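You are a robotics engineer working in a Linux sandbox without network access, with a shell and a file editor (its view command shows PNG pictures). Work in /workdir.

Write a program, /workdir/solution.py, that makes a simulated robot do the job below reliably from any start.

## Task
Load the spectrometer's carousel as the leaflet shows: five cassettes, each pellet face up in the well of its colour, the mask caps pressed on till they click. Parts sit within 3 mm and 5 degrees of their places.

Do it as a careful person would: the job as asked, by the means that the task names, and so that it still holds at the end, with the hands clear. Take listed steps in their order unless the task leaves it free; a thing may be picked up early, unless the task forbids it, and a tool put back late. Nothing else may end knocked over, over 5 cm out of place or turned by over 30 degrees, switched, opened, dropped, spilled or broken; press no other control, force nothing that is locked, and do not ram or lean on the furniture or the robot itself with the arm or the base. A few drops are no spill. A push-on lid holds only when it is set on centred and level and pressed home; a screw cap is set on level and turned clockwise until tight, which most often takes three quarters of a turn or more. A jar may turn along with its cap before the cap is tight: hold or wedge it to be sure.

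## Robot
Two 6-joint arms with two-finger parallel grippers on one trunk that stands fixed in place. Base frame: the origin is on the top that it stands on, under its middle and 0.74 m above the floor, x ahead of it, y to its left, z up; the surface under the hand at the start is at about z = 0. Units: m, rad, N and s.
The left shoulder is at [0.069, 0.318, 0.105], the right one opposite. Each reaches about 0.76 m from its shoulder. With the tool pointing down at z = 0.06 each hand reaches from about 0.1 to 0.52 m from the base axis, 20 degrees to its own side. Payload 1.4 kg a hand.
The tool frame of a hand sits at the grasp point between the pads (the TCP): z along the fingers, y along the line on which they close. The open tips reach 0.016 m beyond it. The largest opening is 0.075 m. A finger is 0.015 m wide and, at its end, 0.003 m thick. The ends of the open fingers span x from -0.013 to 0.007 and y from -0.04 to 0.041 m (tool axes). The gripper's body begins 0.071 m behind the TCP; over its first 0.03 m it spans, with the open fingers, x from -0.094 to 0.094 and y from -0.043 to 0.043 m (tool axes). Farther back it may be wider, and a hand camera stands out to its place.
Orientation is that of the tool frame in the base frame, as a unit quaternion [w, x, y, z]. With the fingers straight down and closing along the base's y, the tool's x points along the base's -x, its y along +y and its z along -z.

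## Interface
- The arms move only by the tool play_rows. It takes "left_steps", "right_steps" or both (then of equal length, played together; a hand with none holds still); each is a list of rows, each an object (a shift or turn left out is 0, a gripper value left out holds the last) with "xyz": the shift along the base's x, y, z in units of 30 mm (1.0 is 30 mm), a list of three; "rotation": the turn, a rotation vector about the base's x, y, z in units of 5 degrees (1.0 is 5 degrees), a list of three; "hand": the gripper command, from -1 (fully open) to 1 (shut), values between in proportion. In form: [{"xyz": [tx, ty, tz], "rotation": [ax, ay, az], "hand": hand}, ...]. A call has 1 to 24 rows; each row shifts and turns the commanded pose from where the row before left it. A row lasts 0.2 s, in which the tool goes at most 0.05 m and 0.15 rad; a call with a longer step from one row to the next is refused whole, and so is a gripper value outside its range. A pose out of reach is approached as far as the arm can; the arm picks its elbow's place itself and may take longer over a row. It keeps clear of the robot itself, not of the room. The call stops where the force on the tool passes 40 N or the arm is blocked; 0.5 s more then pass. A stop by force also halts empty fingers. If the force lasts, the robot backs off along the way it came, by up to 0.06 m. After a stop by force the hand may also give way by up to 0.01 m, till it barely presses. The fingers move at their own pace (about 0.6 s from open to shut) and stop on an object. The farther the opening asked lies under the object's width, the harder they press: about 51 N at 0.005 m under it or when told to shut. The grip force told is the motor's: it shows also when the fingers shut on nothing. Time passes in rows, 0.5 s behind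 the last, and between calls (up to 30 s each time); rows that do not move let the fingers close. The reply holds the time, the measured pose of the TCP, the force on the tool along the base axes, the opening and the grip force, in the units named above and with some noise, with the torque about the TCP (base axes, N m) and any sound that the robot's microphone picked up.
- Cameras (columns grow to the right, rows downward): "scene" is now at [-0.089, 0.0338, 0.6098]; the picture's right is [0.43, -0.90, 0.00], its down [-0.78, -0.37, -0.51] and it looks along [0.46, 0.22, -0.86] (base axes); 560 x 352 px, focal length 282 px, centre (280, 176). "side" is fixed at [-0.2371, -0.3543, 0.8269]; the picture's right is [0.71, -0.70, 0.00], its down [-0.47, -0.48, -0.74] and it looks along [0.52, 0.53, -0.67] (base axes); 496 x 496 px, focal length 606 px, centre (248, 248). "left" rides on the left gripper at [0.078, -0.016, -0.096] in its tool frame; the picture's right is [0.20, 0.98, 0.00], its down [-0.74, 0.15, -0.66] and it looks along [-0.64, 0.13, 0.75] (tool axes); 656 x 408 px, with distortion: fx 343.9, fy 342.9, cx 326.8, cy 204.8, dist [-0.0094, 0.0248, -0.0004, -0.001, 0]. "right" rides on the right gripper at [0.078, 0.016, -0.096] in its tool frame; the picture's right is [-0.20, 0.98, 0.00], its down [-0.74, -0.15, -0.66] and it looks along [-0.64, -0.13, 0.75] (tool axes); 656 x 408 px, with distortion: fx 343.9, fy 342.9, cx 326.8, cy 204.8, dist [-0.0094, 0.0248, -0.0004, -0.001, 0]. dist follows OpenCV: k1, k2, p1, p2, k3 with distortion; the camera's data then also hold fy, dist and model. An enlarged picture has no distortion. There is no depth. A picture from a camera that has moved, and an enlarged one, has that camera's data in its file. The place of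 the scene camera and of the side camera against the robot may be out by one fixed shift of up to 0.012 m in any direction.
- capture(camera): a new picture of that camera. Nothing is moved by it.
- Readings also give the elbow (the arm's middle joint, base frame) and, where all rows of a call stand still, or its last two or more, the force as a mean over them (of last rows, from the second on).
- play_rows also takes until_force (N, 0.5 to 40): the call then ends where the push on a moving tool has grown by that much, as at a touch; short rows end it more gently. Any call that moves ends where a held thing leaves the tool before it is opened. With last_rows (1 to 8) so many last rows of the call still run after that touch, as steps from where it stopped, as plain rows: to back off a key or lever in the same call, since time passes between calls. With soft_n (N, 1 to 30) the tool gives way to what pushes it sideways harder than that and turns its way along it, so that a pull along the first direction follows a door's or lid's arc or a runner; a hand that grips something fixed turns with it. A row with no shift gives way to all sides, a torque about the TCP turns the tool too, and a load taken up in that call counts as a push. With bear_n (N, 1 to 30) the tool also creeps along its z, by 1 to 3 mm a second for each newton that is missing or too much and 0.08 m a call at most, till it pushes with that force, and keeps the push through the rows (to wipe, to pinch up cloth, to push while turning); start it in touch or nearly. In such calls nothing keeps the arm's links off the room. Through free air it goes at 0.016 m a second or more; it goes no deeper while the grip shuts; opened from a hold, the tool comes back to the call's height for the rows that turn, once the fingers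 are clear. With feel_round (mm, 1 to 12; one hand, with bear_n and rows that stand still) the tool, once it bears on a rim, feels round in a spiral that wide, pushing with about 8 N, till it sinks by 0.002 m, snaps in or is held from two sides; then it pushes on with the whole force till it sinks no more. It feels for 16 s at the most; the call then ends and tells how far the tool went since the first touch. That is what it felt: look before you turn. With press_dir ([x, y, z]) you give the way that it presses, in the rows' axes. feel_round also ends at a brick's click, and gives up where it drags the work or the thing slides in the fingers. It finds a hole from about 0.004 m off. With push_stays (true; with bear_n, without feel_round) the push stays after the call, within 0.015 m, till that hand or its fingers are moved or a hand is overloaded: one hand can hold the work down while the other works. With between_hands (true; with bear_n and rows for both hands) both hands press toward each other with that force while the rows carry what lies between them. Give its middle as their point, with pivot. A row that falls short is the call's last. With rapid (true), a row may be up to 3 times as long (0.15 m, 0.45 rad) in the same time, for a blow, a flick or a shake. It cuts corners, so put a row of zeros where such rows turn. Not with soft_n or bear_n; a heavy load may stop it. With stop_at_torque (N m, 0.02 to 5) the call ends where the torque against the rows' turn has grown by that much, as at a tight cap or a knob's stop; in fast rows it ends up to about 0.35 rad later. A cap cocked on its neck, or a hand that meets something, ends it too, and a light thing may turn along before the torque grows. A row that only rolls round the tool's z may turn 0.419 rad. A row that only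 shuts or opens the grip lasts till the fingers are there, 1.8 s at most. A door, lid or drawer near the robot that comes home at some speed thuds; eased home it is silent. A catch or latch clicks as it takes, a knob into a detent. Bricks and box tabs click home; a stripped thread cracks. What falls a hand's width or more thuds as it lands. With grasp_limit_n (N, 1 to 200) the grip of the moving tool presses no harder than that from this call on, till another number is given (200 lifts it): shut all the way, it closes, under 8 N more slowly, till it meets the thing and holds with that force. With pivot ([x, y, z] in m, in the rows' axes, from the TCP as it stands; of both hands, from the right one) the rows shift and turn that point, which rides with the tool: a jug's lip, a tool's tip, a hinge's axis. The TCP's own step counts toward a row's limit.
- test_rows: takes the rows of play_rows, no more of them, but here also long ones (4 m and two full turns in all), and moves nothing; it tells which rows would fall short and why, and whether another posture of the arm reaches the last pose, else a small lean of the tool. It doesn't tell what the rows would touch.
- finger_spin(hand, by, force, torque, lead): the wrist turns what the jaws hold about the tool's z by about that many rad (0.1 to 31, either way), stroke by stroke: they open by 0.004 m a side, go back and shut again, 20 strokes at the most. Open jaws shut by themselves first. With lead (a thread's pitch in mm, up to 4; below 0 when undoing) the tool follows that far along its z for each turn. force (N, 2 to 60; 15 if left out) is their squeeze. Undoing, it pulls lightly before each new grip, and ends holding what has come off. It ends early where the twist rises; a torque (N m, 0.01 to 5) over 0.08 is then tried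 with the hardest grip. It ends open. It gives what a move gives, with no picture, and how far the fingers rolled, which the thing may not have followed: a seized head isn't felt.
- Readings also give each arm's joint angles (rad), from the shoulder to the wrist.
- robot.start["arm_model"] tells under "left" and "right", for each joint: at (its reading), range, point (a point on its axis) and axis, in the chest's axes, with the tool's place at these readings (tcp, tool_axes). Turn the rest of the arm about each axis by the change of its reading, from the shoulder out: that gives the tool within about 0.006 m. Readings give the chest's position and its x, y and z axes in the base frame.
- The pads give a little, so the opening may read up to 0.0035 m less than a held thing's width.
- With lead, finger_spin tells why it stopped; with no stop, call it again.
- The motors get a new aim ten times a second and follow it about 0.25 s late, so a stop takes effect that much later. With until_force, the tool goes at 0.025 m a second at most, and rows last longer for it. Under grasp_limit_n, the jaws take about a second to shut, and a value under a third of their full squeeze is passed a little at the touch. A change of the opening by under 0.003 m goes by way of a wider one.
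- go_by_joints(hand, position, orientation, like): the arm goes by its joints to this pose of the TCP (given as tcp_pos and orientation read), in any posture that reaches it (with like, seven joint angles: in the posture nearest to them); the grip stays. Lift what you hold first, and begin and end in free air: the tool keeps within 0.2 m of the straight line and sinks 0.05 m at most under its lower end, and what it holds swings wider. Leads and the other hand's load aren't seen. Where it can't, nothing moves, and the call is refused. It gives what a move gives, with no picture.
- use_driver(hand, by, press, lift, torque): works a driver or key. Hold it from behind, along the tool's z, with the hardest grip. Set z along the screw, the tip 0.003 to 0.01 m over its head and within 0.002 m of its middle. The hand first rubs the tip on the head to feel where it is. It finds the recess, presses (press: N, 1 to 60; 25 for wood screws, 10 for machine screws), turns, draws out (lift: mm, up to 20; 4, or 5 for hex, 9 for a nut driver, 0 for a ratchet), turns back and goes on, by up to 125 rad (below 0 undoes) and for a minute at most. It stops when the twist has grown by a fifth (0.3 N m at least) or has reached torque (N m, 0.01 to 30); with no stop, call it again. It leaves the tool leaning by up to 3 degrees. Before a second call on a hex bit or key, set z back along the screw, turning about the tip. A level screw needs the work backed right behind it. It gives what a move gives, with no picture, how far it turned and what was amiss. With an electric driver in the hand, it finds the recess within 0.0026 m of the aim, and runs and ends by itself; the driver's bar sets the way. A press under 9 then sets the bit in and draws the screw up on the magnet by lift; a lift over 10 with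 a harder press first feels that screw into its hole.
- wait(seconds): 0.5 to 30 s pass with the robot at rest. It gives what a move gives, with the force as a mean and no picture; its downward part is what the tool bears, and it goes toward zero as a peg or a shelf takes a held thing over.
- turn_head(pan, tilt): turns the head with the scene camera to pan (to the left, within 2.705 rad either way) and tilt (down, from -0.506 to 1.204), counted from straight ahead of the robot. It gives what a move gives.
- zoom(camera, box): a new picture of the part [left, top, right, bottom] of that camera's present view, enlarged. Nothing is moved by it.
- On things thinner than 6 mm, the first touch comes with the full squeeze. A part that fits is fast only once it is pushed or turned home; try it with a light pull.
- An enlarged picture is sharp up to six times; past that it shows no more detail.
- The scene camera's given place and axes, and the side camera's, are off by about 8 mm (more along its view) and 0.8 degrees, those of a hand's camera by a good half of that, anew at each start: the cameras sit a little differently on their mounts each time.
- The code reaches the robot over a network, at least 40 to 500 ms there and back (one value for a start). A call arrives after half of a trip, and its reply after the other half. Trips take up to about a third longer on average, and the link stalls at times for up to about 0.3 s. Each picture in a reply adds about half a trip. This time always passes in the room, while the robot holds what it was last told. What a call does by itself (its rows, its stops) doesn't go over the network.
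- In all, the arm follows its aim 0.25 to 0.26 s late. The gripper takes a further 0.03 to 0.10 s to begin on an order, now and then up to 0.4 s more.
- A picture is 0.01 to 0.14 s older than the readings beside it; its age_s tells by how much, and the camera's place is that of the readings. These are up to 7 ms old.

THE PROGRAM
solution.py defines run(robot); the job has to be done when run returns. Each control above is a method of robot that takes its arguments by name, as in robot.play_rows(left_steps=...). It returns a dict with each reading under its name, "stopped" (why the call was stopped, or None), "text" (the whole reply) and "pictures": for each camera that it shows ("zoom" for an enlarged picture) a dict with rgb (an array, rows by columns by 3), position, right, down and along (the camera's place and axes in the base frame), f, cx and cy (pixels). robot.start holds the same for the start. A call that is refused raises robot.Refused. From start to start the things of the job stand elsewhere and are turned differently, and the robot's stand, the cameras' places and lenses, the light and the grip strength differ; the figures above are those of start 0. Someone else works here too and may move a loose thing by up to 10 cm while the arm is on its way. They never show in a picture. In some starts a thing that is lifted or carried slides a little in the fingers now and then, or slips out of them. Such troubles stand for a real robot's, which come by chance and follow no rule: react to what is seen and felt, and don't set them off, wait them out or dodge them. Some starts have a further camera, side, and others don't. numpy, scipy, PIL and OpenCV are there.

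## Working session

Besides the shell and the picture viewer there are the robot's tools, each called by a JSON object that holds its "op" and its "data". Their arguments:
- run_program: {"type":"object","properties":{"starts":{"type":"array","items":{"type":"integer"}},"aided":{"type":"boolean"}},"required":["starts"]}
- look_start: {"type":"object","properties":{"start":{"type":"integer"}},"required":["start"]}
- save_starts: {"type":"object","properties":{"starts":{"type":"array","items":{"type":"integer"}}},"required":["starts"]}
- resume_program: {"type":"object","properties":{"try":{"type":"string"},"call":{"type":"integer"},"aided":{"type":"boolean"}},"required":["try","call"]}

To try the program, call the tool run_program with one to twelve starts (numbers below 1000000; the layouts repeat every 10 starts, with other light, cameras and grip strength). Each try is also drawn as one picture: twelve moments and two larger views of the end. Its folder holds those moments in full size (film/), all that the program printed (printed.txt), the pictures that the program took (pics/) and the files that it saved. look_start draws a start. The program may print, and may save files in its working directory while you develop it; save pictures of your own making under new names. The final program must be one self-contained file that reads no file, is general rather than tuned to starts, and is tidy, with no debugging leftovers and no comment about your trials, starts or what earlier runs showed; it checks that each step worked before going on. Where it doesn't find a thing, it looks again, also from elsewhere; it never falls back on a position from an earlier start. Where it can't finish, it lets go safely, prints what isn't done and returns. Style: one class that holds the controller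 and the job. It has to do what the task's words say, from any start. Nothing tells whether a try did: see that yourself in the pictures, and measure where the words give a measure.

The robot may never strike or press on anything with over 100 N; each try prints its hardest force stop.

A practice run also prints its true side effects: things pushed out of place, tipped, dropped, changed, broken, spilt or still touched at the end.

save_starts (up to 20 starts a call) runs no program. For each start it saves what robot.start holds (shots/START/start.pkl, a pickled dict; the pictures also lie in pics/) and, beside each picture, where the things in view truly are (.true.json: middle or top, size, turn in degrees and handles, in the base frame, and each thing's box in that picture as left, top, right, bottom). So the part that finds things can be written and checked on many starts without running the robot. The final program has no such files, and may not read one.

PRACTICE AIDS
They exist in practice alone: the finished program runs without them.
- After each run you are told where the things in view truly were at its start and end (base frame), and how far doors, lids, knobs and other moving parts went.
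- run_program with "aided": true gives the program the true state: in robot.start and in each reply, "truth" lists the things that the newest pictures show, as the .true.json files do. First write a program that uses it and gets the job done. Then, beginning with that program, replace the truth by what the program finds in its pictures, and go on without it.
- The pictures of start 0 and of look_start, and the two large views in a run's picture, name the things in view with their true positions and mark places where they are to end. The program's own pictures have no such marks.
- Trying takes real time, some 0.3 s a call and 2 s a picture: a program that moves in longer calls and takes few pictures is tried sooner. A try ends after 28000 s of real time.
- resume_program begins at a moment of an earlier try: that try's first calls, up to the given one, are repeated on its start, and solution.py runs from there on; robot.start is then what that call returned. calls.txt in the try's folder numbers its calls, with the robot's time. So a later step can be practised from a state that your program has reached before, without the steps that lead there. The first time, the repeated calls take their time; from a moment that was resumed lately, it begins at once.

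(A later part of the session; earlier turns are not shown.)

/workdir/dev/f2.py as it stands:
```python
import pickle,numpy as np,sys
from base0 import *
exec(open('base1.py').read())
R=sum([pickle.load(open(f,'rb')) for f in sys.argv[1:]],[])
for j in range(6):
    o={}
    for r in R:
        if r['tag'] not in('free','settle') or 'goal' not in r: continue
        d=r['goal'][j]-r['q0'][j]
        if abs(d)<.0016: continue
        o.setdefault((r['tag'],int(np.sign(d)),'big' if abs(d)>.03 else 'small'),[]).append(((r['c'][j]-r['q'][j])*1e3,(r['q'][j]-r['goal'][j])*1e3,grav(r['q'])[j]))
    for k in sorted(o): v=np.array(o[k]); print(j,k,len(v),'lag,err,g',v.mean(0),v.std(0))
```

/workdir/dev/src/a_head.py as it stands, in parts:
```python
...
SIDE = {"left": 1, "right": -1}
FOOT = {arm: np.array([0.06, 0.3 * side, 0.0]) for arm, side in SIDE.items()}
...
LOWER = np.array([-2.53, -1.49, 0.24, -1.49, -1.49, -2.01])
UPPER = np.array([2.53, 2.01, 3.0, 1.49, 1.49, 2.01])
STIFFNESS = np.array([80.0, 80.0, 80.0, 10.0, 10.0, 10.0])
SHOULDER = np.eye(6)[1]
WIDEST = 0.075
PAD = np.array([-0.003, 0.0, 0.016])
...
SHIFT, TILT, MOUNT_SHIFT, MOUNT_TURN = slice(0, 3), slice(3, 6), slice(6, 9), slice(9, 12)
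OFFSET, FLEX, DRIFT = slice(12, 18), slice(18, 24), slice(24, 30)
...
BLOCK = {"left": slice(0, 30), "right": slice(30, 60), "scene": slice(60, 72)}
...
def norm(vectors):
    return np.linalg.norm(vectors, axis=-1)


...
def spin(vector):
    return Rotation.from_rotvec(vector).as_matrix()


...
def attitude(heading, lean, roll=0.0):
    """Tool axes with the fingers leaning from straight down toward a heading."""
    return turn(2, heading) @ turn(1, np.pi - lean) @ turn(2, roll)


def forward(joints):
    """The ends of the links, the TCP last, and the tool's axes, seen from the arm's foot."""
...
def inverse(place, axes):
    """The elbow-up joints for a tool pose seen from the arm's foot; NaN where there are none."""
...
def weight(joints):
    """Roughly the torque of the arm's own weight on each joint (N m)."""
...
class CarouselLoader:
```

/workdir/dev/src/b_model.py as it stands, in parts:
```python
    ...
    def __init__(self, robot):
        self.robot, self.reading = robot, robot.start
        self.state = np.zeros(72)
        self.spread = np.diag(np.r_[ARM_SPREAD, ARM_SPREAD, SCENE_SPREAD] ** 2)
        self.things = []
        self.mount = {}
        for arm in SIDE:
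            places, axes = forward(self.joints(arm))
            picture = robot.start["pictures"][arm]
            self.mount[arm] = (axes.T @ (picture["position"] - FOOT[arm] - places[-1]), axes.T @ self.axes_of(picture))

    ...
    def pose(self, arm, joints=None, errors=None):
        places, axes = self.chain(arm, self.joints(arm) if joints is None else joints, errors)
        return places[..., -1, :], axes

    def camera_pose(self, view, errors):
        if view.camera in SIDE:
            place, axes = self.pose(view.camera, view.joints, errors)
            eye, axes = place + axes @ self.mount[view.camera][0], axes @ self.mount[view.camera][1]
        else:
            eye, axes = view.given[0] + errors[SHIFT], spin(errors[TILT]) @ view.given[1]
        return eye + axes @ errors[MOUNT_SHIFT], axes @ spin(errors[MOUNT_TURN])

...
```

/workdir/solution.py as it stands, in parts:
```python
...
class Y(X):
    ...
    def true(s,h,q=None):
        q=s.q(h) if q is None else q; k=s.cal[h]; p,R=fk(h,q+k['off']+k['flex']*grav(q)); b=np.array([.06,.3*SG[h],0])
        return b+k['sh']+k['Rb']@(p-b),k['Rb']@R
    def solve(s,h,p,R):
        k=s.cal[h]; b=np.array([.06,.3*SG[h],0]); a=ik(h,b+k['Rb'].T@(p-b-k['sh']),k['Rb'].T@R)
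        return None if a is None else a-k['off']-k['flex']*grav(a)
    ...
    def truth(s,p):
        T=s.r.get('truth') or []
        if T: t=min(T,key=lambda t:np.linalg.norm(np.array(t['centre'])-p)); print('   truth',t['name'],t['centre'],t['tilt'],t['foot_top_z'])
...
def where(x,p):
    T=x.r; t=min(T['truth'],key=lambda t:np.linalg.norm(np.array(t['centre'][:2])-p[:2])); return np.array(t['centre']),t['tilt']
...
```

View /workdir/m.png

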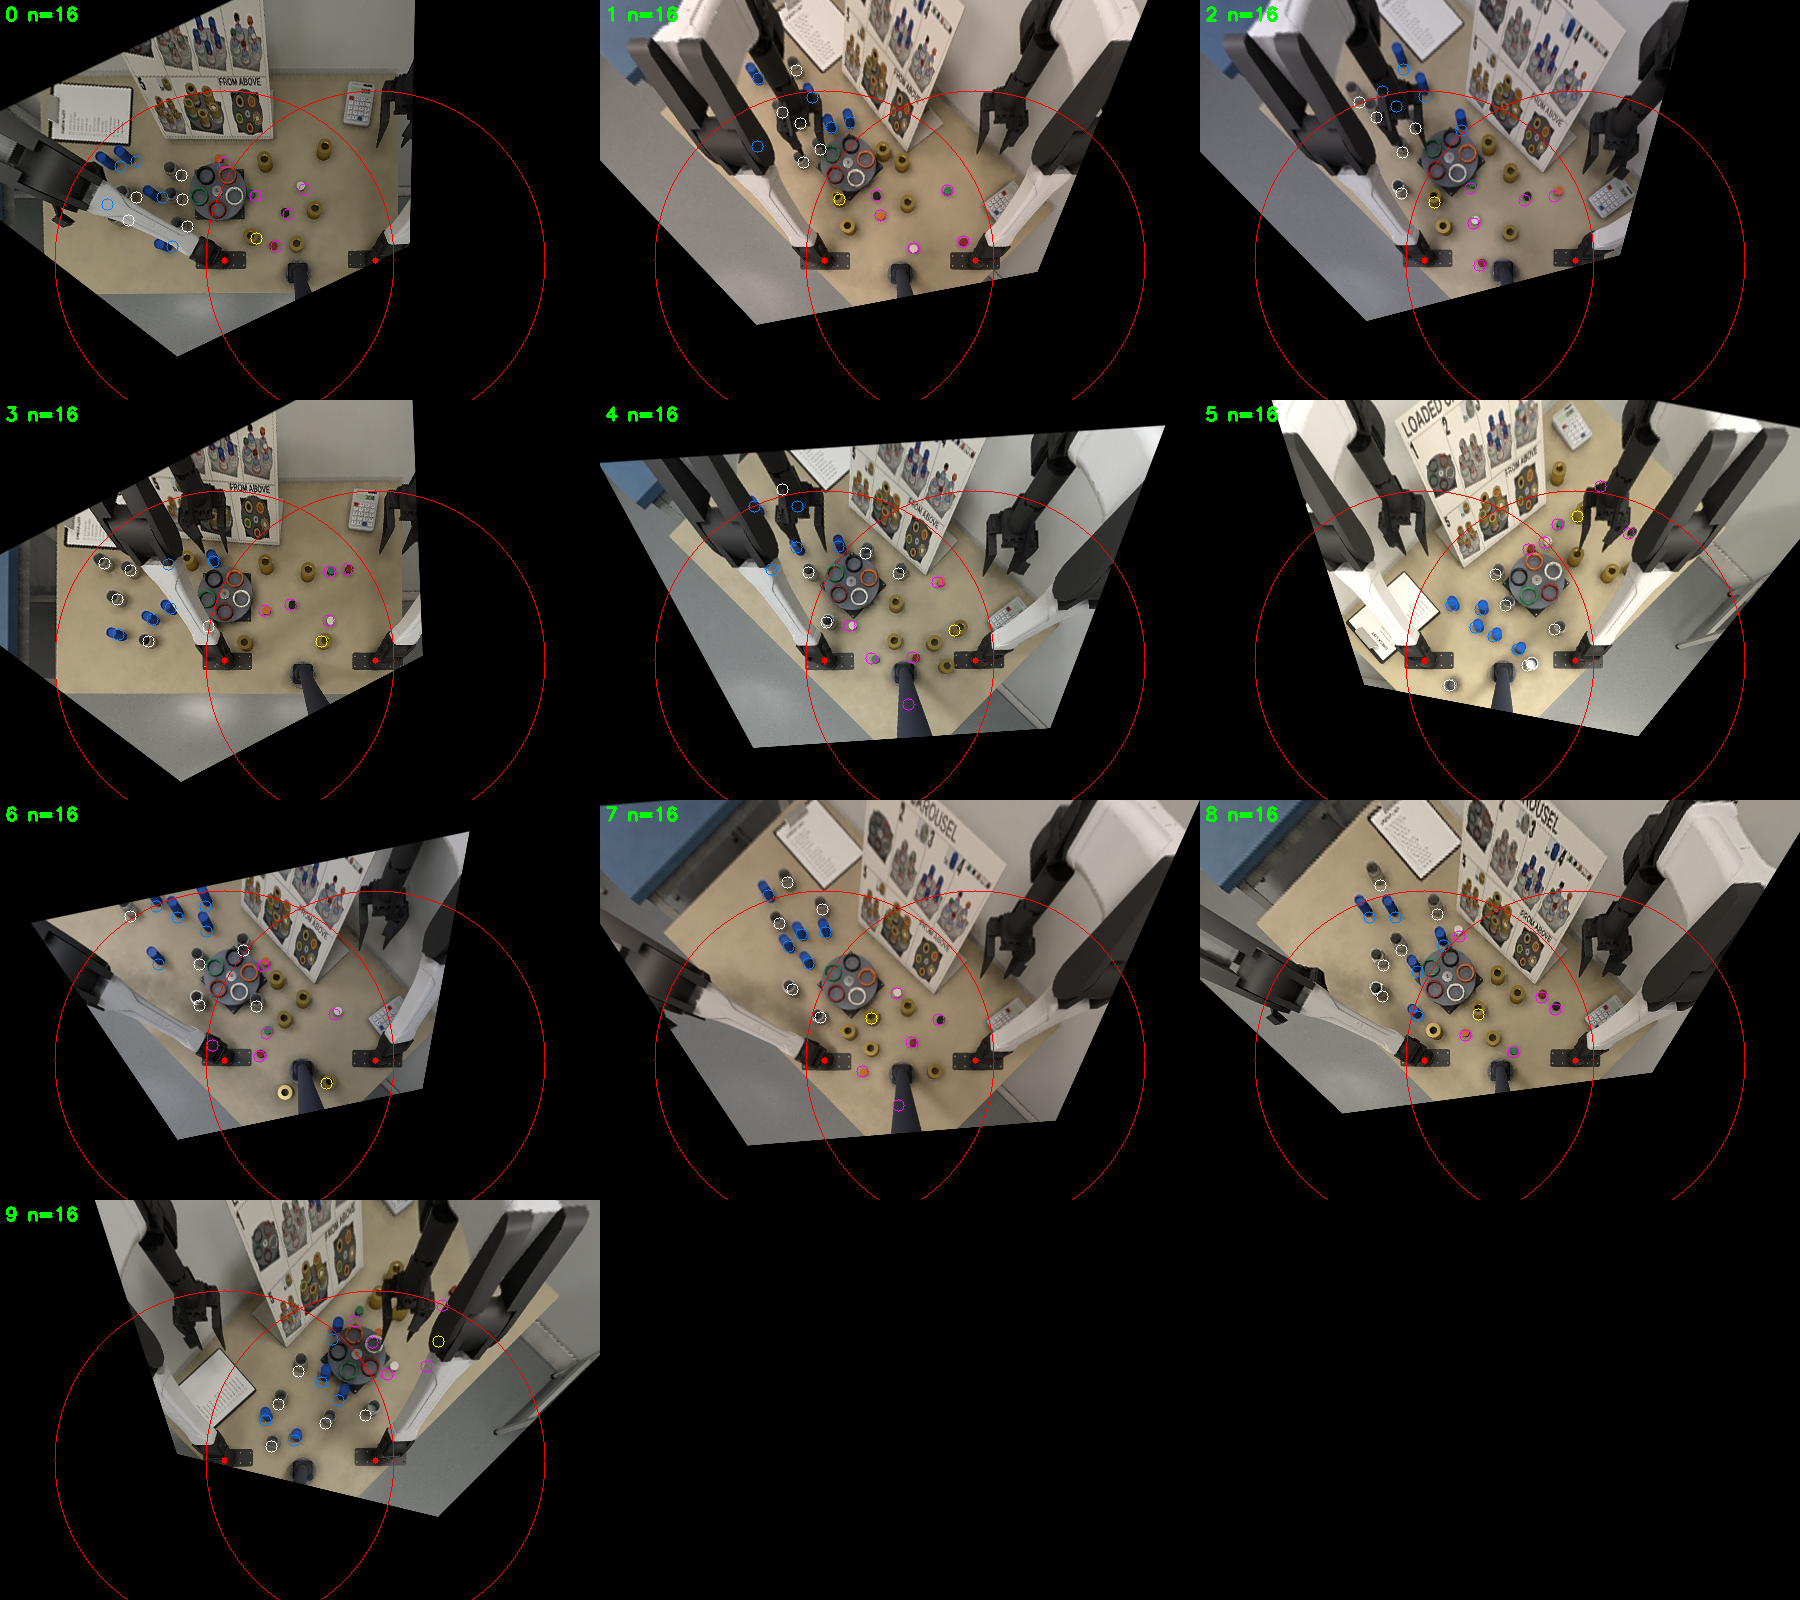

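View /workdir/s.png

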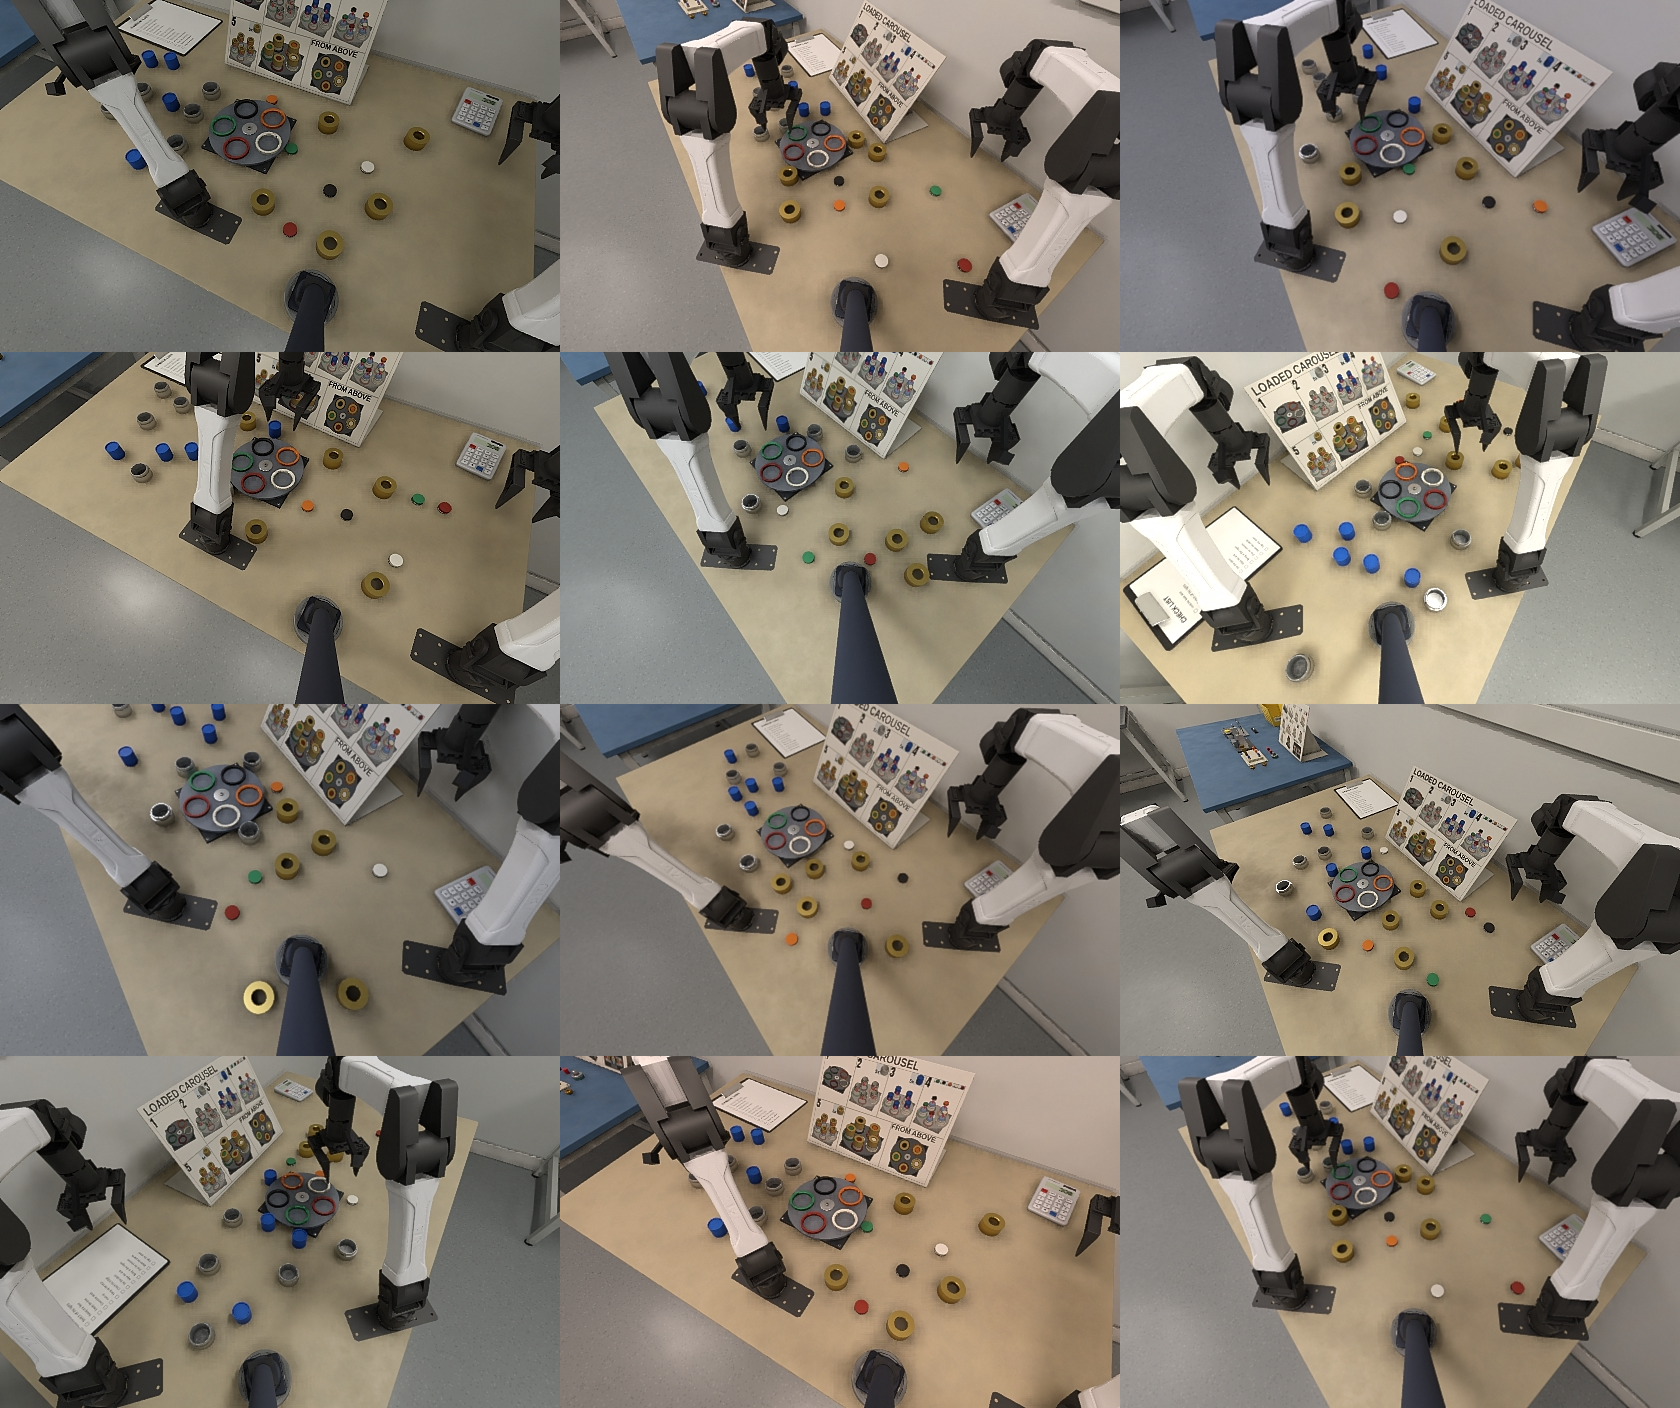

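```bash
cd /workdir/dev; python3 - <<'E'
import pickle,glob
for f in sorted(glob.glob('../runs/*/log.pkl')):
    L=pickle.load(open(f,'rb'))
    print(f,len(L),sorted({(e['cam'],e['pic']['rgb'].shape,round(e['pic']['f'])) for e in L}))
R=pickle.load(open('../runs/009_start0/rec.pkl','rb'))
print(R[5]['r']['text'])
E
grep -h "|" ../runs/*/printed.txt | sort | uniq -c | sort -rn | cut -c1-330 | head -20; grep -h -i "would\|STOP" ../runs/*/printed.txt | cut -c1-400 | head -8; python3 f2.py 009 2>&1 | head -40
```

```text
../runs/003_start0/log.pkl 9 [('right', (408, 656, 3), 344), ('side', (496, 496, 3), 1367)]
../runs/004_start0/log.pkl 16 [('left', (408, 656, 3), 344)]
../runs/006_start0/log.pkl 22 [('left', (408, 656, 3), 344), ('left', (412, 656, 3), 711), ('left', (412, 656, 3), 754), ('left', (412, 656, 3), 777), ('left', (412, 656, 3), 823), ('left', (412, 656, 3), 835), ('left', (412, 656, 3), 867), ('left', (412, 656, 3), 898), ('left', (412, 656, 3), 927), ('left', (412, 656, 3), 1138), ('left', (412, 656, 3), 1245)]
../runs/007_start0/log.pkl 6 [('left', (408, 656, 3), 344), ('side', (496, 496, 3), 3581)]
../runs/008_start0/log.pkl 17 [('left', (408, 656, 3), 344), ('side', (496, 496, 3), 3581)]
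../runs/009_start0/log.pkl 26 [('left', (408, 656, 3), 344), ('side', (496, 496, 3), 3581)]
../runs/010_start0/log.pkl 34 [('left', (408, 656, 3), 344), ('scene', (352, 560, 3), 282), ('scene', (352, 560, 3), 1573)]
clock: 9.7
left_tcp_pos: [0.2927, 0.4752, 0.0321]
left_orientation: [0.176, -0.294, 0.935, 0.087]
left_ft_force: [0.1, 0.3, -0.7]
left_torque: [-0.05, 0.1, -0.03]
left_opening: 0.0699
left_finger_force: 0.1
left_joint angles: [-0.609, -0.045, 0.0, 2.257, 0.539, 1.63, -0.01]
left_elbow: [0.0666, 0.3039, 0.3685]
right_tcp_pos: [0.3982, -0.295, 0.1212]
right_orientation: [-0.01, -0.01, 1.0, 0.007]
right_ft_force: [-0.9, 0.0, 0.8]
right_torque: [-0.01, 0.01, 0.02]
right_opening: 0.0748
right_finger_force: 0.1
right_joint angles: [0.009, 0.452, 0.0, 1.288, 1.421, 1.557, -0.012]
right_elbow: [0.1963, -0.2987, 0.3412]
left joints allow a turn about the tool's z of: [2.094, -2.094]
chest position: [-0.0, 0.0002, 0.1048]
chest axes: [[1.0, 0.0, 0.0], [0.0, 1.0, 0.0], [0.0, 0.0, 1.0]]
head pan, tilt: [0.445, 1.038]
     51   | right joints allow a turn about the tool's z of: [1.92, -2.269]
      3   | right joints allow a turn about the tool's z of: [3.665, -0.175]
      3   | right joints allow a turn about the tool's z of: [2.094, -1.745]
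      3   | right joints allow a turn about the tool's z of: [0.524, -3.142]
      1   | right joints allow a turn about the tool's z of: [1.745, -2.443]
      1   | left hand out of reach, approached as far as the arm can: row 4 (row 4: the arm would meet the robot's body; short by 0.003 m and 0.0 rad)
      1   | left hand out of reach, approached as far as the arm can: row 19 (row 19: the arm would meet the robot's body; short by 0.004 m and 0.017 rad)
      1   | left hand out of reach, approached as far as the arm can: row 1 (row 1: the arm would meet the robot's body; short by 0.015 m and 0.087 rad)
      1   | left hand out of reach, approached as far as the arm can: row 1 (row 1: the arm would meet the robot's body; short by 0.004 m and 0.0 rad)
      1   | heard: snap
['stopped', 'text', 'clock', 'left_tcp_pos', 'left_orientation', 'left_ft_force', 'left_torque', 'left_opening', 'left_finger_force', 'left_joint angles', 'left_elbow', 'right_tcp_pos', 'right_orientation', 'right_ft_force', 'right_torque', 'right_opening', 'right_finger_force', 'right_joint angles', 'right_elbow', 'chest position', 'chest axes', 'head pan, tilt', 'truth', 'pictures', 'arm_model']
leaf {'position': array([-0.2371, -0.3543,  0.8269]), 'right': array([ 0.7114, -0.7028,  0.    ]), 'down': array([-0.4711, -0.4768, -0.7421]), 'along': array([ 0.5215,  0.5279, -0.6703]), 'f': 1307.7, 'cx': 81.9, 'cy': 448.6, 'age_s': 0.026, 'rgb': (496, 496, 3)} None ['stopped', 'text', '2.16 times; it has an f, cx and cy of its own', 'truth', 'pictures']
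l1 {'position': array([-0.2371, -0.3543,  0.8269]), 'right': array([ 0.7114, -0.7028,  0.    ]), 'down': array([-0.4711, -0.4768, -0.7421]), 'along': array([ 0.5215,  0.5279, -0.6703]), 'f': 3007.8, 'cx': 64.5, 'cy': 932.5, 'age_s': 0.039, 'rgb': (496, 496, 3)} None ['stopped', 'text', '4.96 times; it has an f, cx and cy of its own', 'truth', 'pictures']
l2 {'position': array([-0.2371, -0.3543,  0.8269]), 'right': array([ 0.7114, -0.7028,  0.    ]), 'down': array([-0.4711, -0.4768, -0.7421]), 'along': array([ 0.5215,  0.5279, -0.6703]), 'f': 2615.5, 'cx': -245.8, 'cy': 681.5, 'age_s': 0.042, 'rgb': (496, 496, 3)} None ['stopped', 'text', '4.31 times; it has an f, cx and cy of its own', 'truth', 'pictures']
l3 {'position': array([-0.2371, -0.3543,  0.8269]), 'right': array([ 0.7114, -0.7028,  0.    ]), 'down': array([-0.4711, -0.4768, -0.7421]), 'along': array([ 0.5215,  0.5279, -0.6703]), 'f': 2734.4, 'cx': 148.8, 'cy': 599.7, 'age_s': 0.021, 'rgb': (496, 496, 3)} None ['stopped', 'text', '4.51 times; it has an f, cx and cy of its own', 'truth', 'pictures']
car {'position': array([-0.2371, -0.3543,  0.8269]), 'right': array([ 0.7114, -0.7028,  0.    ]), 'down': array([-0.4711, -0.4768, -0.7421]), 'along': array([ 0.5215,  0.5279, -0.6703]), 'f': 2005.2, 'cx': 373.7, 'cy': 191.8, 'age_s': 0.033, 'rgb': (496, 496, 3)} None ['stopped', 'text', '3.31 times; it has an f, cx and cy of its own', 'truth', 'pictures']
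body {'position': array([-0.2371, -0.3543,  0.8269]), 'right': array([ 0.7114, -0.7028,  0.    ]), 'down': array([-0.4711, -0.4768, -0.7421]), 'along': array([ 0.5215,  0.5279, -0.6703]), 'f': 3342.0, 'cx': 760.5, 'cy': 485.0, 'age_s': 0.026, 'rgb': (496, 496, 3)} None ['stopped', 'text', '5.51 times; it has an f, cx and cy of its own', 'truth', 'pictures']
pel {'position': array([-0.2371, -0.3543,  0.8269]), 'right': array([ 0.7114, -0.7028,  0.    ]), 'down': array([-0.4711, -0.4768, -0.7421]), 'along': array([ 0.5215,  0.5279, -0.6703]), 'f': 2734.4, 'cx': -54.1, 'cy': -324.7, 'age_s': 0.029, 'rgb': (496, 496, 3)} None ['stopped', 'text', '4.51 times; it has an f, cx and cy of its own', 'truth', 'pictures']
Traceback (most recent call last):
  File "/workdir/dev/f2.py", line 4, in <module>
    R=sum([pickle.load(open(f,'rb')) for f in sys.argv[1:]],[])
                       ~~~~^^^^^^^^
FileNotFoundError: [Errno 2] No such file or directory: '009'
```

```bash
cd /workdir/dev; python3 - <<'E'
import re
s=open('src/a_head.py').read()
s=s.replace('''SHOULDER = np.eye(6)[1]
''','''LAG = np.array([0.007, 0.005, 0.006, 0.018, 0.016, 0.011])
LAG_PER_LOAD = np.array([0.0, 0.0027, 0.0024, 0.0, 0.0, 0.0])
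SWING, SHOULDER = np.eye(6)[:2]
FOLDED = np.array([0.0, -0.3, 1.8, 1.4, 0.0, 0.0])
''')
open('src/a_head.py','w').write(s)
s=open('src/b_model.py').read()
s=s.replace('''        self.mount = {}
''','''        self.mount, self.command = {}, {}
        self.extra_lag = {arm: np.zeros((3, 6)) for arm in SIDE}
''')
s=s.replace('''    def camera_pose(''','''    def solve(self, arm, place, axes):
        """The readings at which the tool truly has this pose; NaN where it is out of reach."""
        errors = self.state[BLOCK[arm]]
        tilt = spin(errors[TILT])
        unloaded = inverse((place - FOOT[arm] - errors[SHIFT]) @ tilt, tilt.T @ axes) - errors[OFFSET] - errors[DRIFT]
        joints = unloaded - errors[FLEX] * weight(unloaded - errors[FLEX] * weight(unloaded))
        return np.where(((joints >= LOWER) & (joints <= UPPER)).all(-1, keepdims=True), joints, np.nan)

    def jacobian(self, arm, joints, point):
        """How a point that rides with the tool moves with each joint."""
        places, axes = self.pose(arm, joints + 1e-5 * np.eye(7, 6))
        points = places + axes @ point
        return (points[:6] - points[6]).T / 1e-5

    def camera_pose(''')
open('src/b_model.py','w').write(s)
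E
cat > src/e_motion.py <<'E'

    # ---------------------------------------------------------------- moving

    @staticmethod
    def steps_between(path):
        """The tool's shifts and turns from each posture to the next."""
        places, axes = forward(np.asarray(path))
        turns = Rotation.from_matrix(axes[1:] @ axes[:-1].transpose(0, 2, 1)).as_rotvec()
        return np.diff(places[:, -1], axis=0), turns

    def rows_for(self, path):
        return [{"xyz": (shift / 0.03).tolist(), "rotation": (np.degrees(rotation) / 5).tolist()}
                for shift, rotation in zip(*self.steps_between(path))]

    def send(self, arm, commands, opening=None):
        """Plays a path of joint commands; raises RuntimeError where the arm doesn't get through."""
        path = [self.command[arm]]
        for command in commands:
            shifts, turns = self.steps_between(np.linspace(path[-1], command, 9))
            count = 1 + int(8 * max(norm(shifts).max() / 0.044, norm(turns).max() / 0.135))
            path += list(np.linspace(path[-1], command, count + 1)[1:])
        rows = self.rows_for(path)
        if opening is not None:
            rows[0]["hand"] = float(1 - 2 * min(opening, WIDEST) / WIDEST)
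        for first in range(0, len(rows), 24):
            self.reading = self.robot.play_rows(**{arm + "_steps": rows[first:first + 24]})
            self.snapped |= "snap" in self.reading["text"] or "click" in self.reading["text"]
            trouble = self.reading["stopped"] or ("out of reach" in self.reading["text"] and "it fell short")
            if trouble:
                self.take_up(arm)
                raise RuntimeError(f"the {arm} arm stopped: {trouble}")
        self.command[arm] = path[-1]

    def take_up(self, arm):
        """Makes the commanded pose known: the present one, or one a little above it."""
        for lift in (0.0, 0.03, 0.1):
            joints = np.clip(self.joints(arm) - lift * SHOULDER, LOWER, UPPER)
            places, axes = forward(joints)
            sign = -SIDE[arm]
            like = [sign * joints[0], joints[1], 0.0, *joints[2:4], sign * joints[4] + np.pi / 2, sign * joints[5]]
            try:
                self.reading = self.robot.go_by_joints(
                    hand=arm, position=(FOOT[arm] + places[-1]).tolist(), like=[float(angle) for angle in like],
                    orientation=np.roll(Rotation.from_matrix(axes).as_quat(), 1).tolist())
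            except self.robot.Refused:
                continue
            self.reading = self.robot.wait(seconds=0.5)
            break
        self.command[arm] = joints

    def follow(self, arm, path, opening=None, push=None, learn=True):
        """Takes the joints along a path, leading each by its friction, and leaves them unloaded.

        With push, a force at the fingertips is kept up on the way. In free air the friction is
        learnt from what each joint falls short.
        """
        joints, way, commands = self.joints(arm), np.zeros(6, int), []
        far = abs(path[-1] - joints).max() > 0.03
        for goal in path:
            moving = abs(goal - joints) > 0.0012
            way, joints = np.where(moving, np.sign(goal - joints), way).astype(int), np.where(moving, goal, joints)
            lag = LAG + LAG_PER_LOAD * abs(weight(joints)) + self.extra_lag[arm][way, range(6)]
            load = 0 if push is None else push @ self.jacobian(arm, joints, PAD) / STIFFNESS
            commands.append(joints + way * lag + load)
        self.send(arm, commands + commands[-1:] * (1 + far) + [joints + load], opening)
        if learn and push is None:
            short = np.clip(way * (joints - self.joints(arm)), -0.008, 0.008)
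            self.extra_lag[arm][way, range(6)] = np.clip(self.extra_lag[arm][way, range(6)] + 0.6 * short,
                                                         -0.6 * LAG, 0.02)

    def grip(self, arm, opening):
        self.send(arm, [self.command[arm]], opening)
        return self.reading[arm + "_opening"]
E
sed -i 's/        self.things = \[\]/        self.things, self.snapped = [], False/' src/b_model.py
cat > build.sh <<'E'
#!/bin/sh
# build.sh [tail.py]: assembles solution.py; with a tail, a practice version
cd /workdir/dev; cat src/*.py "$@" > ../solution.py; python3 -m py_compile ../solution.py && wc -l ../solution.py; rm -rf ../__pycache__
E
chmod +x build.sh
cat > t_collect.py <<'E'


import pickle,time
CAR=[(0.315,0.30),(0.39,0.21),(0.40,0.20),(0.315,0.29),(0.365,0.19),(0.36,-0.14),(0.37,0.26),(0.36,0.20),(0.38,0.21),(0.48,-0.21)]
KEY=[(0.195,0.449)]
def run(robot):
    np.set_printoptions(precision=1,suppress=True,linewidth=200)
    L=CarouselLoader(robot); log=[]; t0=time.time(); truth={}
    def note(r):
        for t in r.get('truth') or []: truth[tuple(t['centre'])]=t['name']
    note(robot.start)
    def shot(cam,box=None,tag=''):
        r=robot.zoom(camera=cam,box=[int(b) for b in box]) if box is not None else robot.capture(camera=cam)
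        pic=dict(r['pictures']['zoom' if box is not None else cam]); note(r)
        pic['png']=cv2.imencode('.png',pic.pop('rgb'))[1]
        log.append(dict(tag=tag,cam=cam,pic=pic,r={k:v for k,v in L.reading.items() if k not in('pictures','text','truth','arm_model')}))
    def go(arm,q,**k):
        q0=L.joints(arm); L.follow(arm,[q0+(q-q0)*t for t in(.1,.5,.9,1)],**k); print(arm,'err',(L.joints(arm)-q)*1e3,'t',L.reading['clock'],round(time.time()-t0))
    for arm in SIDE:
        L.take_up(arm); go(arm,FOLDED+SWING*L.joints(arm)[0]); go(arm,FOLDED+SWING*SIDE[arm]*2.0)
    sc=robot.start['pictures']['scene']; f=sc['f']; hw,hh=280*f/620,176*f/620
    for tilt,pans in((.68,(-1.2,-.6,0,.6,1.2)),(1.13,(1.6,.55,-.55,-1.6))):
        for pan in pans:
            L.reading=robot.turn_head(pan=pan,tilt=tilt); shot('scene',[280-hw,176-hh,280+hw,176+hh],'tile')
    for pan in(-1.4,1.4):
        L.reading=robot.turn_head(pan=pan,tilt=1.2); shot('scene',[280-hw*1.3,352-2.6*hh,280+hw*1.3,352],'low')
    L.reading=robot.turn_head(pan=0,tilt=1.0); shot('scene',None,'wide')
    firsts=LAYOUTS
    lay=[i for i,(a,b) in enumerate(firsts) if any(abs(c[0]-a)+abs(c[1]-b)<.002 for c in truth)][0]; car=np.array(CAR[lay]); print('layout',lay)
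    main='left' if car[1]>0 else 'right'
    for arm in ([a for a in SIDE if a!=main]+[main]):
        d=car-FOOT[arm][:2]; az=np.arctan2(d[1],d[0]); r=norm(d)
        go(arm,FOLDED+SWING*az); shot(arm,None,'fold')
        for da,rr,hd,lean in((0,min(r-.02,.42),0,0),(-.25,min(r,.45),.9,0),(.25,min(r,.45),-.9,0.1)):
            q=L.solve(arm,FOOT[arm]+[rr*np.cos(az+da),rr*np.sin(az+da),.14],attitude(az+da+hd,lean))
            if np.isfinite(q).all(): go(arm,q); shot(arm,None,'cal')
        if arm==main:
            seen={}
            for c,n in sorted(truth.items(),key=lambda e:np.arctan2(*(np.array(e[0][:2])-FOOT[arm][:2])[::-1])):
                d=np.array(c[:2])-FOOT[arm][:2]; a=np.arctan2(d[1],d[0])
                if not(.22<norm(d)<.56) or abs(a-az)>1.3 or seen.get(n,0)>=2: continue
                seen[n]=seen.get(n,0)+1
                q=L.solve(arm,np.r_[c[:2],.095],attitude(a,.2 if norm(d)<.47 else .5))
                if np.isfinite(q).all(): go(arm,q,opening=.075 if len(log)%3 else .055); shot(arm,None,'hover')
            go(arm,FOLDED+SWING*L.joints(arm)[0],opening=.075)
            for a in(az-1,az+1):
                go(arm,FOLDED+SWING*a); shot(arm,None,'fold')
            for roll in(-1.6,1.6):
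                go(arm,FOLDED+SWING*az+[0,.1,0,0.05,0,roll]); shot(arm,None,'near')
        go(arm,FOLDED+SWING*az); go(arm,FOLDED+SWING*SIDE[arm]*2.0)
    print('extra',L.extra_lag[main]*1e3)
    st={k:v for k,v in robot.start.items()}
    pickle.dump(dict(log=log,truth=truth,start=st,layout=lay),open('log.pkl','wb'))
E
python3 - <<'E' >> t_collect.py
import json
print('LAYOUTS=',[tuple(json.load(open('/workdir/shots/%d/pics/000_scene.true.json'%i))['things'][0]['centre'][:2]) for i in range(10)])
E
tail -1 t_collect.py; ./build.sh t_collect.py
```

```text
LAYOUTS= [(0.195, 0.449), (0.451, 0.387), (0.491, 0.39), (0.194, 0.365), (0.487, 0.138), (0.28, -0.021), (0.273, 0.176), (0.606, 0.481), (0.641, 0.25), (0.239, -0.263)]
537 ../solution.py
```

{"op": "run_program", "data": {"starts": [11], "aided": true}}

```text
start 11: the program crashed; ended at 96 s after 51 calls; force stops 0; side effects: none; picture: runs/011_start11/film.png
truly, at the start (base frame, m): cassette body middle [0.451, 0.387, 0.016], turned -122.0 degrees; pellet support middle [0.513, 0.569, 0.02], turned 114.0 degrees; red ore pellet middle [0.134, -0.252, 0.006], turned -136.0 degrees; cassette body middle [0.82, 0.413, 0.016], turned 171.0 degrees; pellet support middle [0.612, 0.2, 0.02], turned 144.0 degrees; white ore pellet middle [0.106, -0.053, 0.006], turned 104.0 degrees; cassette body middle [0.652, 0.47, 0.016], turned -3.0 degrees; pellet support middle [0.788, 0.568, 0.02], turned -37.0 degrees; orange ore pellet middle [0.237, 0.076, 0.006], turned 21.0 degrees; cassette body middle [0.608, 0.398, 0.016], turned 137.0 degrees; pellet support middle [0.591, 0.275, 0.02], turned -29.0 degrees; black ore pellet middle [0.318, 0.093, 0.006], turned 32.0 degrees; cassette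 body middle [0.504, 0.316, 0.016], turned 171.0 degrees; pellet support middle [0.709, 0.351, 0.02], turned 109.0 degrees; green ore pellet middle [0.337, -0.19, 0.006], turned 119.0 degrees; mask cap middle [0.301, 0.243, 0.015], turned -34.0 degrees
truly, at the end (base frame, m): cassette body middle [0.451, 0.387, 0.016], turned -122.0 degrees; pellet support middle [0.513, 0.569, 0.02], turned 114.0 degrees; red ore pellet middle [0.134, -0.252, 0.006], turned -136.0 degrees; cassette body middle [0.82, 0.413, 0.016], turned 171.0 degrees; pellet support middle [0.612, 0.2, 0.02], turned 144.0 degrees; white ore pellet middle [0.106, -0.053, 0.006], turned 104.0 degrees; cassette body middle [0.652, 0.47, 0.016], turned -3.0 degrees; pellet support middle [0.788, 0.568, 0.02], turned -37.0 degrees; orange ore pellet middle [0.237, 0.076, 0.006], turned 21.0 degrees; cassette body middle [0.608, 0.398, 0.016], turned 137.0 degrees; pellet support middle [0.591, 0.275, 0.02], turned -29.0 degrees; cassette body middle [0.504, 0.316, 0.016], turned 171.0 degrees; pellet support middle [0.709, 0.351, 0.02], turned 109.0 degrees; green ore pellet middle [0.337, -0.19, 0.006], turned 119.0 degrees; mask cap middle [0.301, 0.243, 0.015], turned -34.0 degrees; mask cap middle [0.189, 0.202, 0.015], turned -150.0 degrees
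left err [-2.   2.  -1.  10.  -0.2 -2. ] t 5.1 3
left err [  0.  -12.    5.   -9.   -7.2  -0. ] t 9.9 6
right err [ 2.  -4.  -6.  -4.   5.2  5. ] t 15.1 9
right err [ 0.   2.   5.   8.  -4.8 -5. ] t 19.8 11
layout 1
right err [ 3.5 -5.   1.   1.   3.2  3. ] t 59.3 40
right err [ 0.5 -4.   1.   1.  -3.8  0. ] t 62.1 43
right err [ 2.   5.  -2.   3.  14.2  3. ] t 69.4 46
left err [ 1.3 10.  -4.   0.   4.8  3. ] t 74.5 48
left err [ 1.3  4.8  7.1 -3.6 -3.2  2. ] t 77.9 50
left err [-0.8  8.6 -9.3  6.1 -2.2  8. ] t 81.3 52
left err [ -1.5   6.2   2.8   0.3  -0.7 -11.3] t 85.6 55
left err [-3.8  2.2 -4.3  6.5  1.8 -3. ] t 90.7 58
Traceback (most recent call last):
  File "solution.py", line 527, in run
    if np.isfinite(q).all(): go(arm,q,opening=.075 if len(log)%3 else .055); shot(arm,None,'hover')
                             ~~^^^^^^^^^^^^^^^^^^^^^^^^^^^^^^^^^^^^^^^^^^^^
  File "solution.py", line 501, in go
    q0=L.joints(arm); L.follow(arm,[q0+(q-q0)*t for t in(.1,.5,.9,1)],**k); print(arm,'err',(L.joints(arm)-q)*1e3,'t',L.reading['clock'],round(time.time()-t0))
                      ~~~~~~~~^^^^^^^^^^^^^^^^^^^^^^^^^^^^^^^^^^^^^^^^^^^^
  File "solution.py", line 475, in follow
    self.send(arm, commands + commands[-1:] * (1 + far) + [joints + load], opening)
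    ~~~~~~~~~^^^^^^^^^^^^^^^^^^^^^^^^^^^^^^^^^^^^^^^^^^^^^^^^^^^^^^^^^^^^^^^^^^^^^^
  File "solution.py", line 441, in send
    raise RuntimeError(f"the {arm} arm stopped: {trouble}")
RuntimeError: the left arm stopped: it fell short
```

```bash
ls /workdir/runs
```

```text
002_start0
003_start0
004_start0
005_start0
006_start0
007_start0
008_start0
009_start0
010_start0
011_start11
```

```bash
cd /workdir/runs/011_start11; tail -8 calls.txt | cut -c1-400; ls pics | head -80 | tr '\n' ' '
```

```text
44 81.7 s capture
45 85.6 s play_rows
46 86.0 s capture
47 90.7 s play_rows
48 91.1 s capture
49 93.1 s play_rows
50 94.2 s go_by_joints
51 95.6 s wait
000_left.json 000_left.png 000_right.json 000_right.png 000_scene.json 000_scene.png 000_side.json 000_side.png 013_zoom.json 013_zoom.png 015_zoom.json 015_zoom.png 018_zoom.json 018_zoom.png 020_zoom.json 020_zoom.png 022_zoom.json 022_zoom.png 025_zoom.json 025_zoom.png 027_zoom.json 027_zoom.png 030_zoom.json 030_zoom.png 032_zoom.json 032_zoom.png 034_zoom.json 034_zoom.png 037_zoom.json 037_zoom.png 040_scene.json 040_scene.png 044_right.json 044_right.png 051_left.json 051_left.png 053_left.json 053_left.png 056_left.json 056_left.png 058_left.json 058_left.png 061_left.json 061_left.png 
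```

View /workdir/runs/011_start11/film.png

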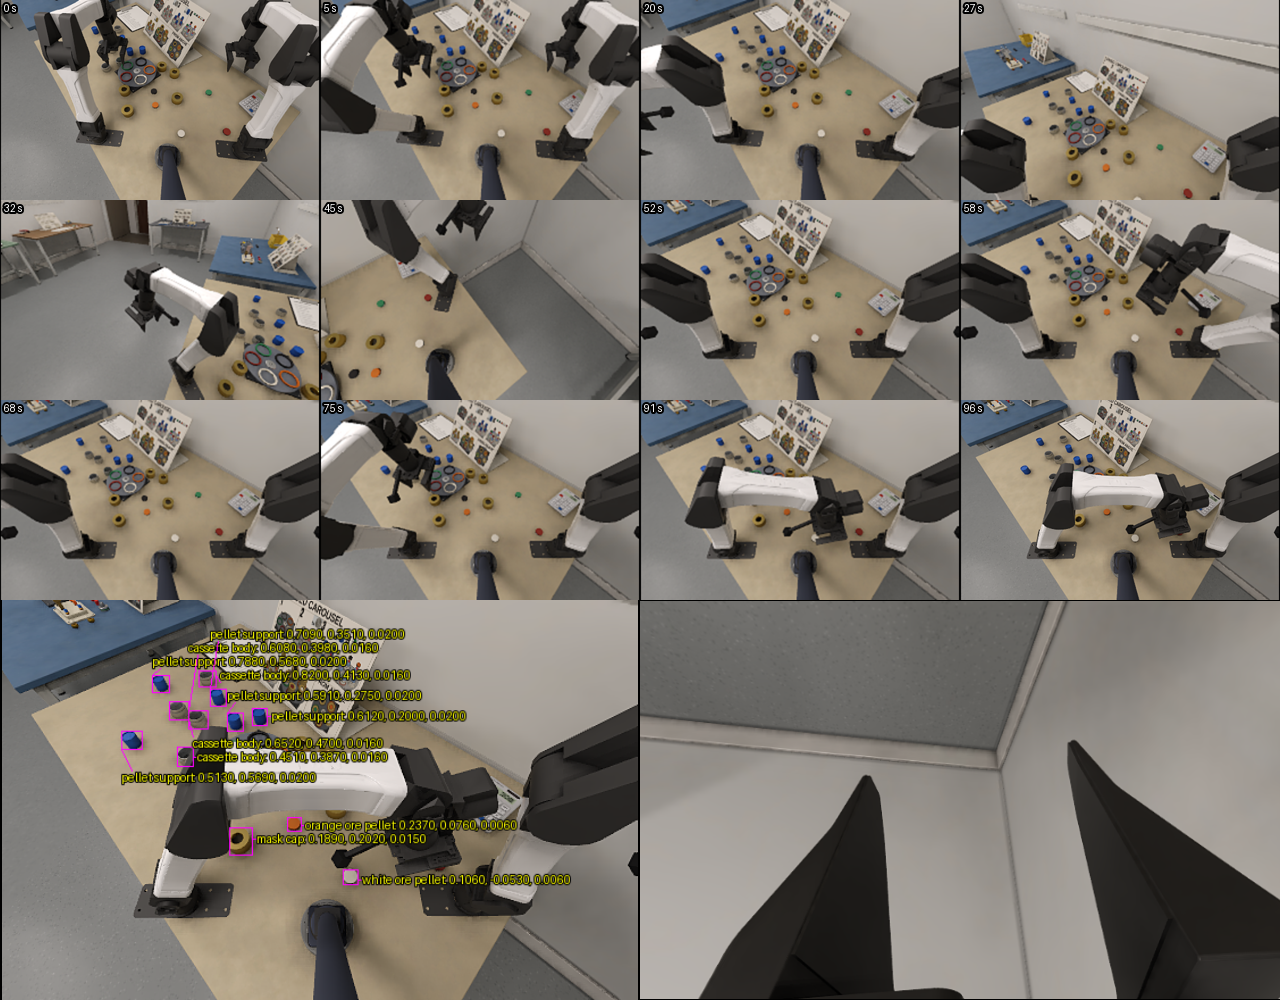

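```bash
cd /workdir/dev; python3 - <<'E'
s=open('t_collect.py').read()
s=s.replace("q0=L.joints(arm); L.follow(arm,[q0+(q-q0)*t for t in(.1,.5,.9,1)],**k); print(arm,'err',(L.joints(arm)-q)*1e3,'t',L.reading['clock'],round(time.time()-t0))",
"""q0=L.joints(arm)
        try: L.follow(arm,[q0+(q-q0)*t for t in(.1,.5,.9,1)],**k)
        except RuntimeError as e: print(e)""")
s=s.replace("if not(.22<norm(d)<.56) or","if not(.22<norm(d)<.56) or norm(np.array(c[:2])-FOOT[arm][:2]*[1,-1])<.25 or")
s=s.replace("print('extra',L.extra_lag[main]*1e3)","print('extra',L.extra_lag[main][1:]*1e3,time.time()-t0)")
open('t_collect.py','w').write(s)
E
./build.sh t_collect.py
```

```text
539 ../solution.py
```

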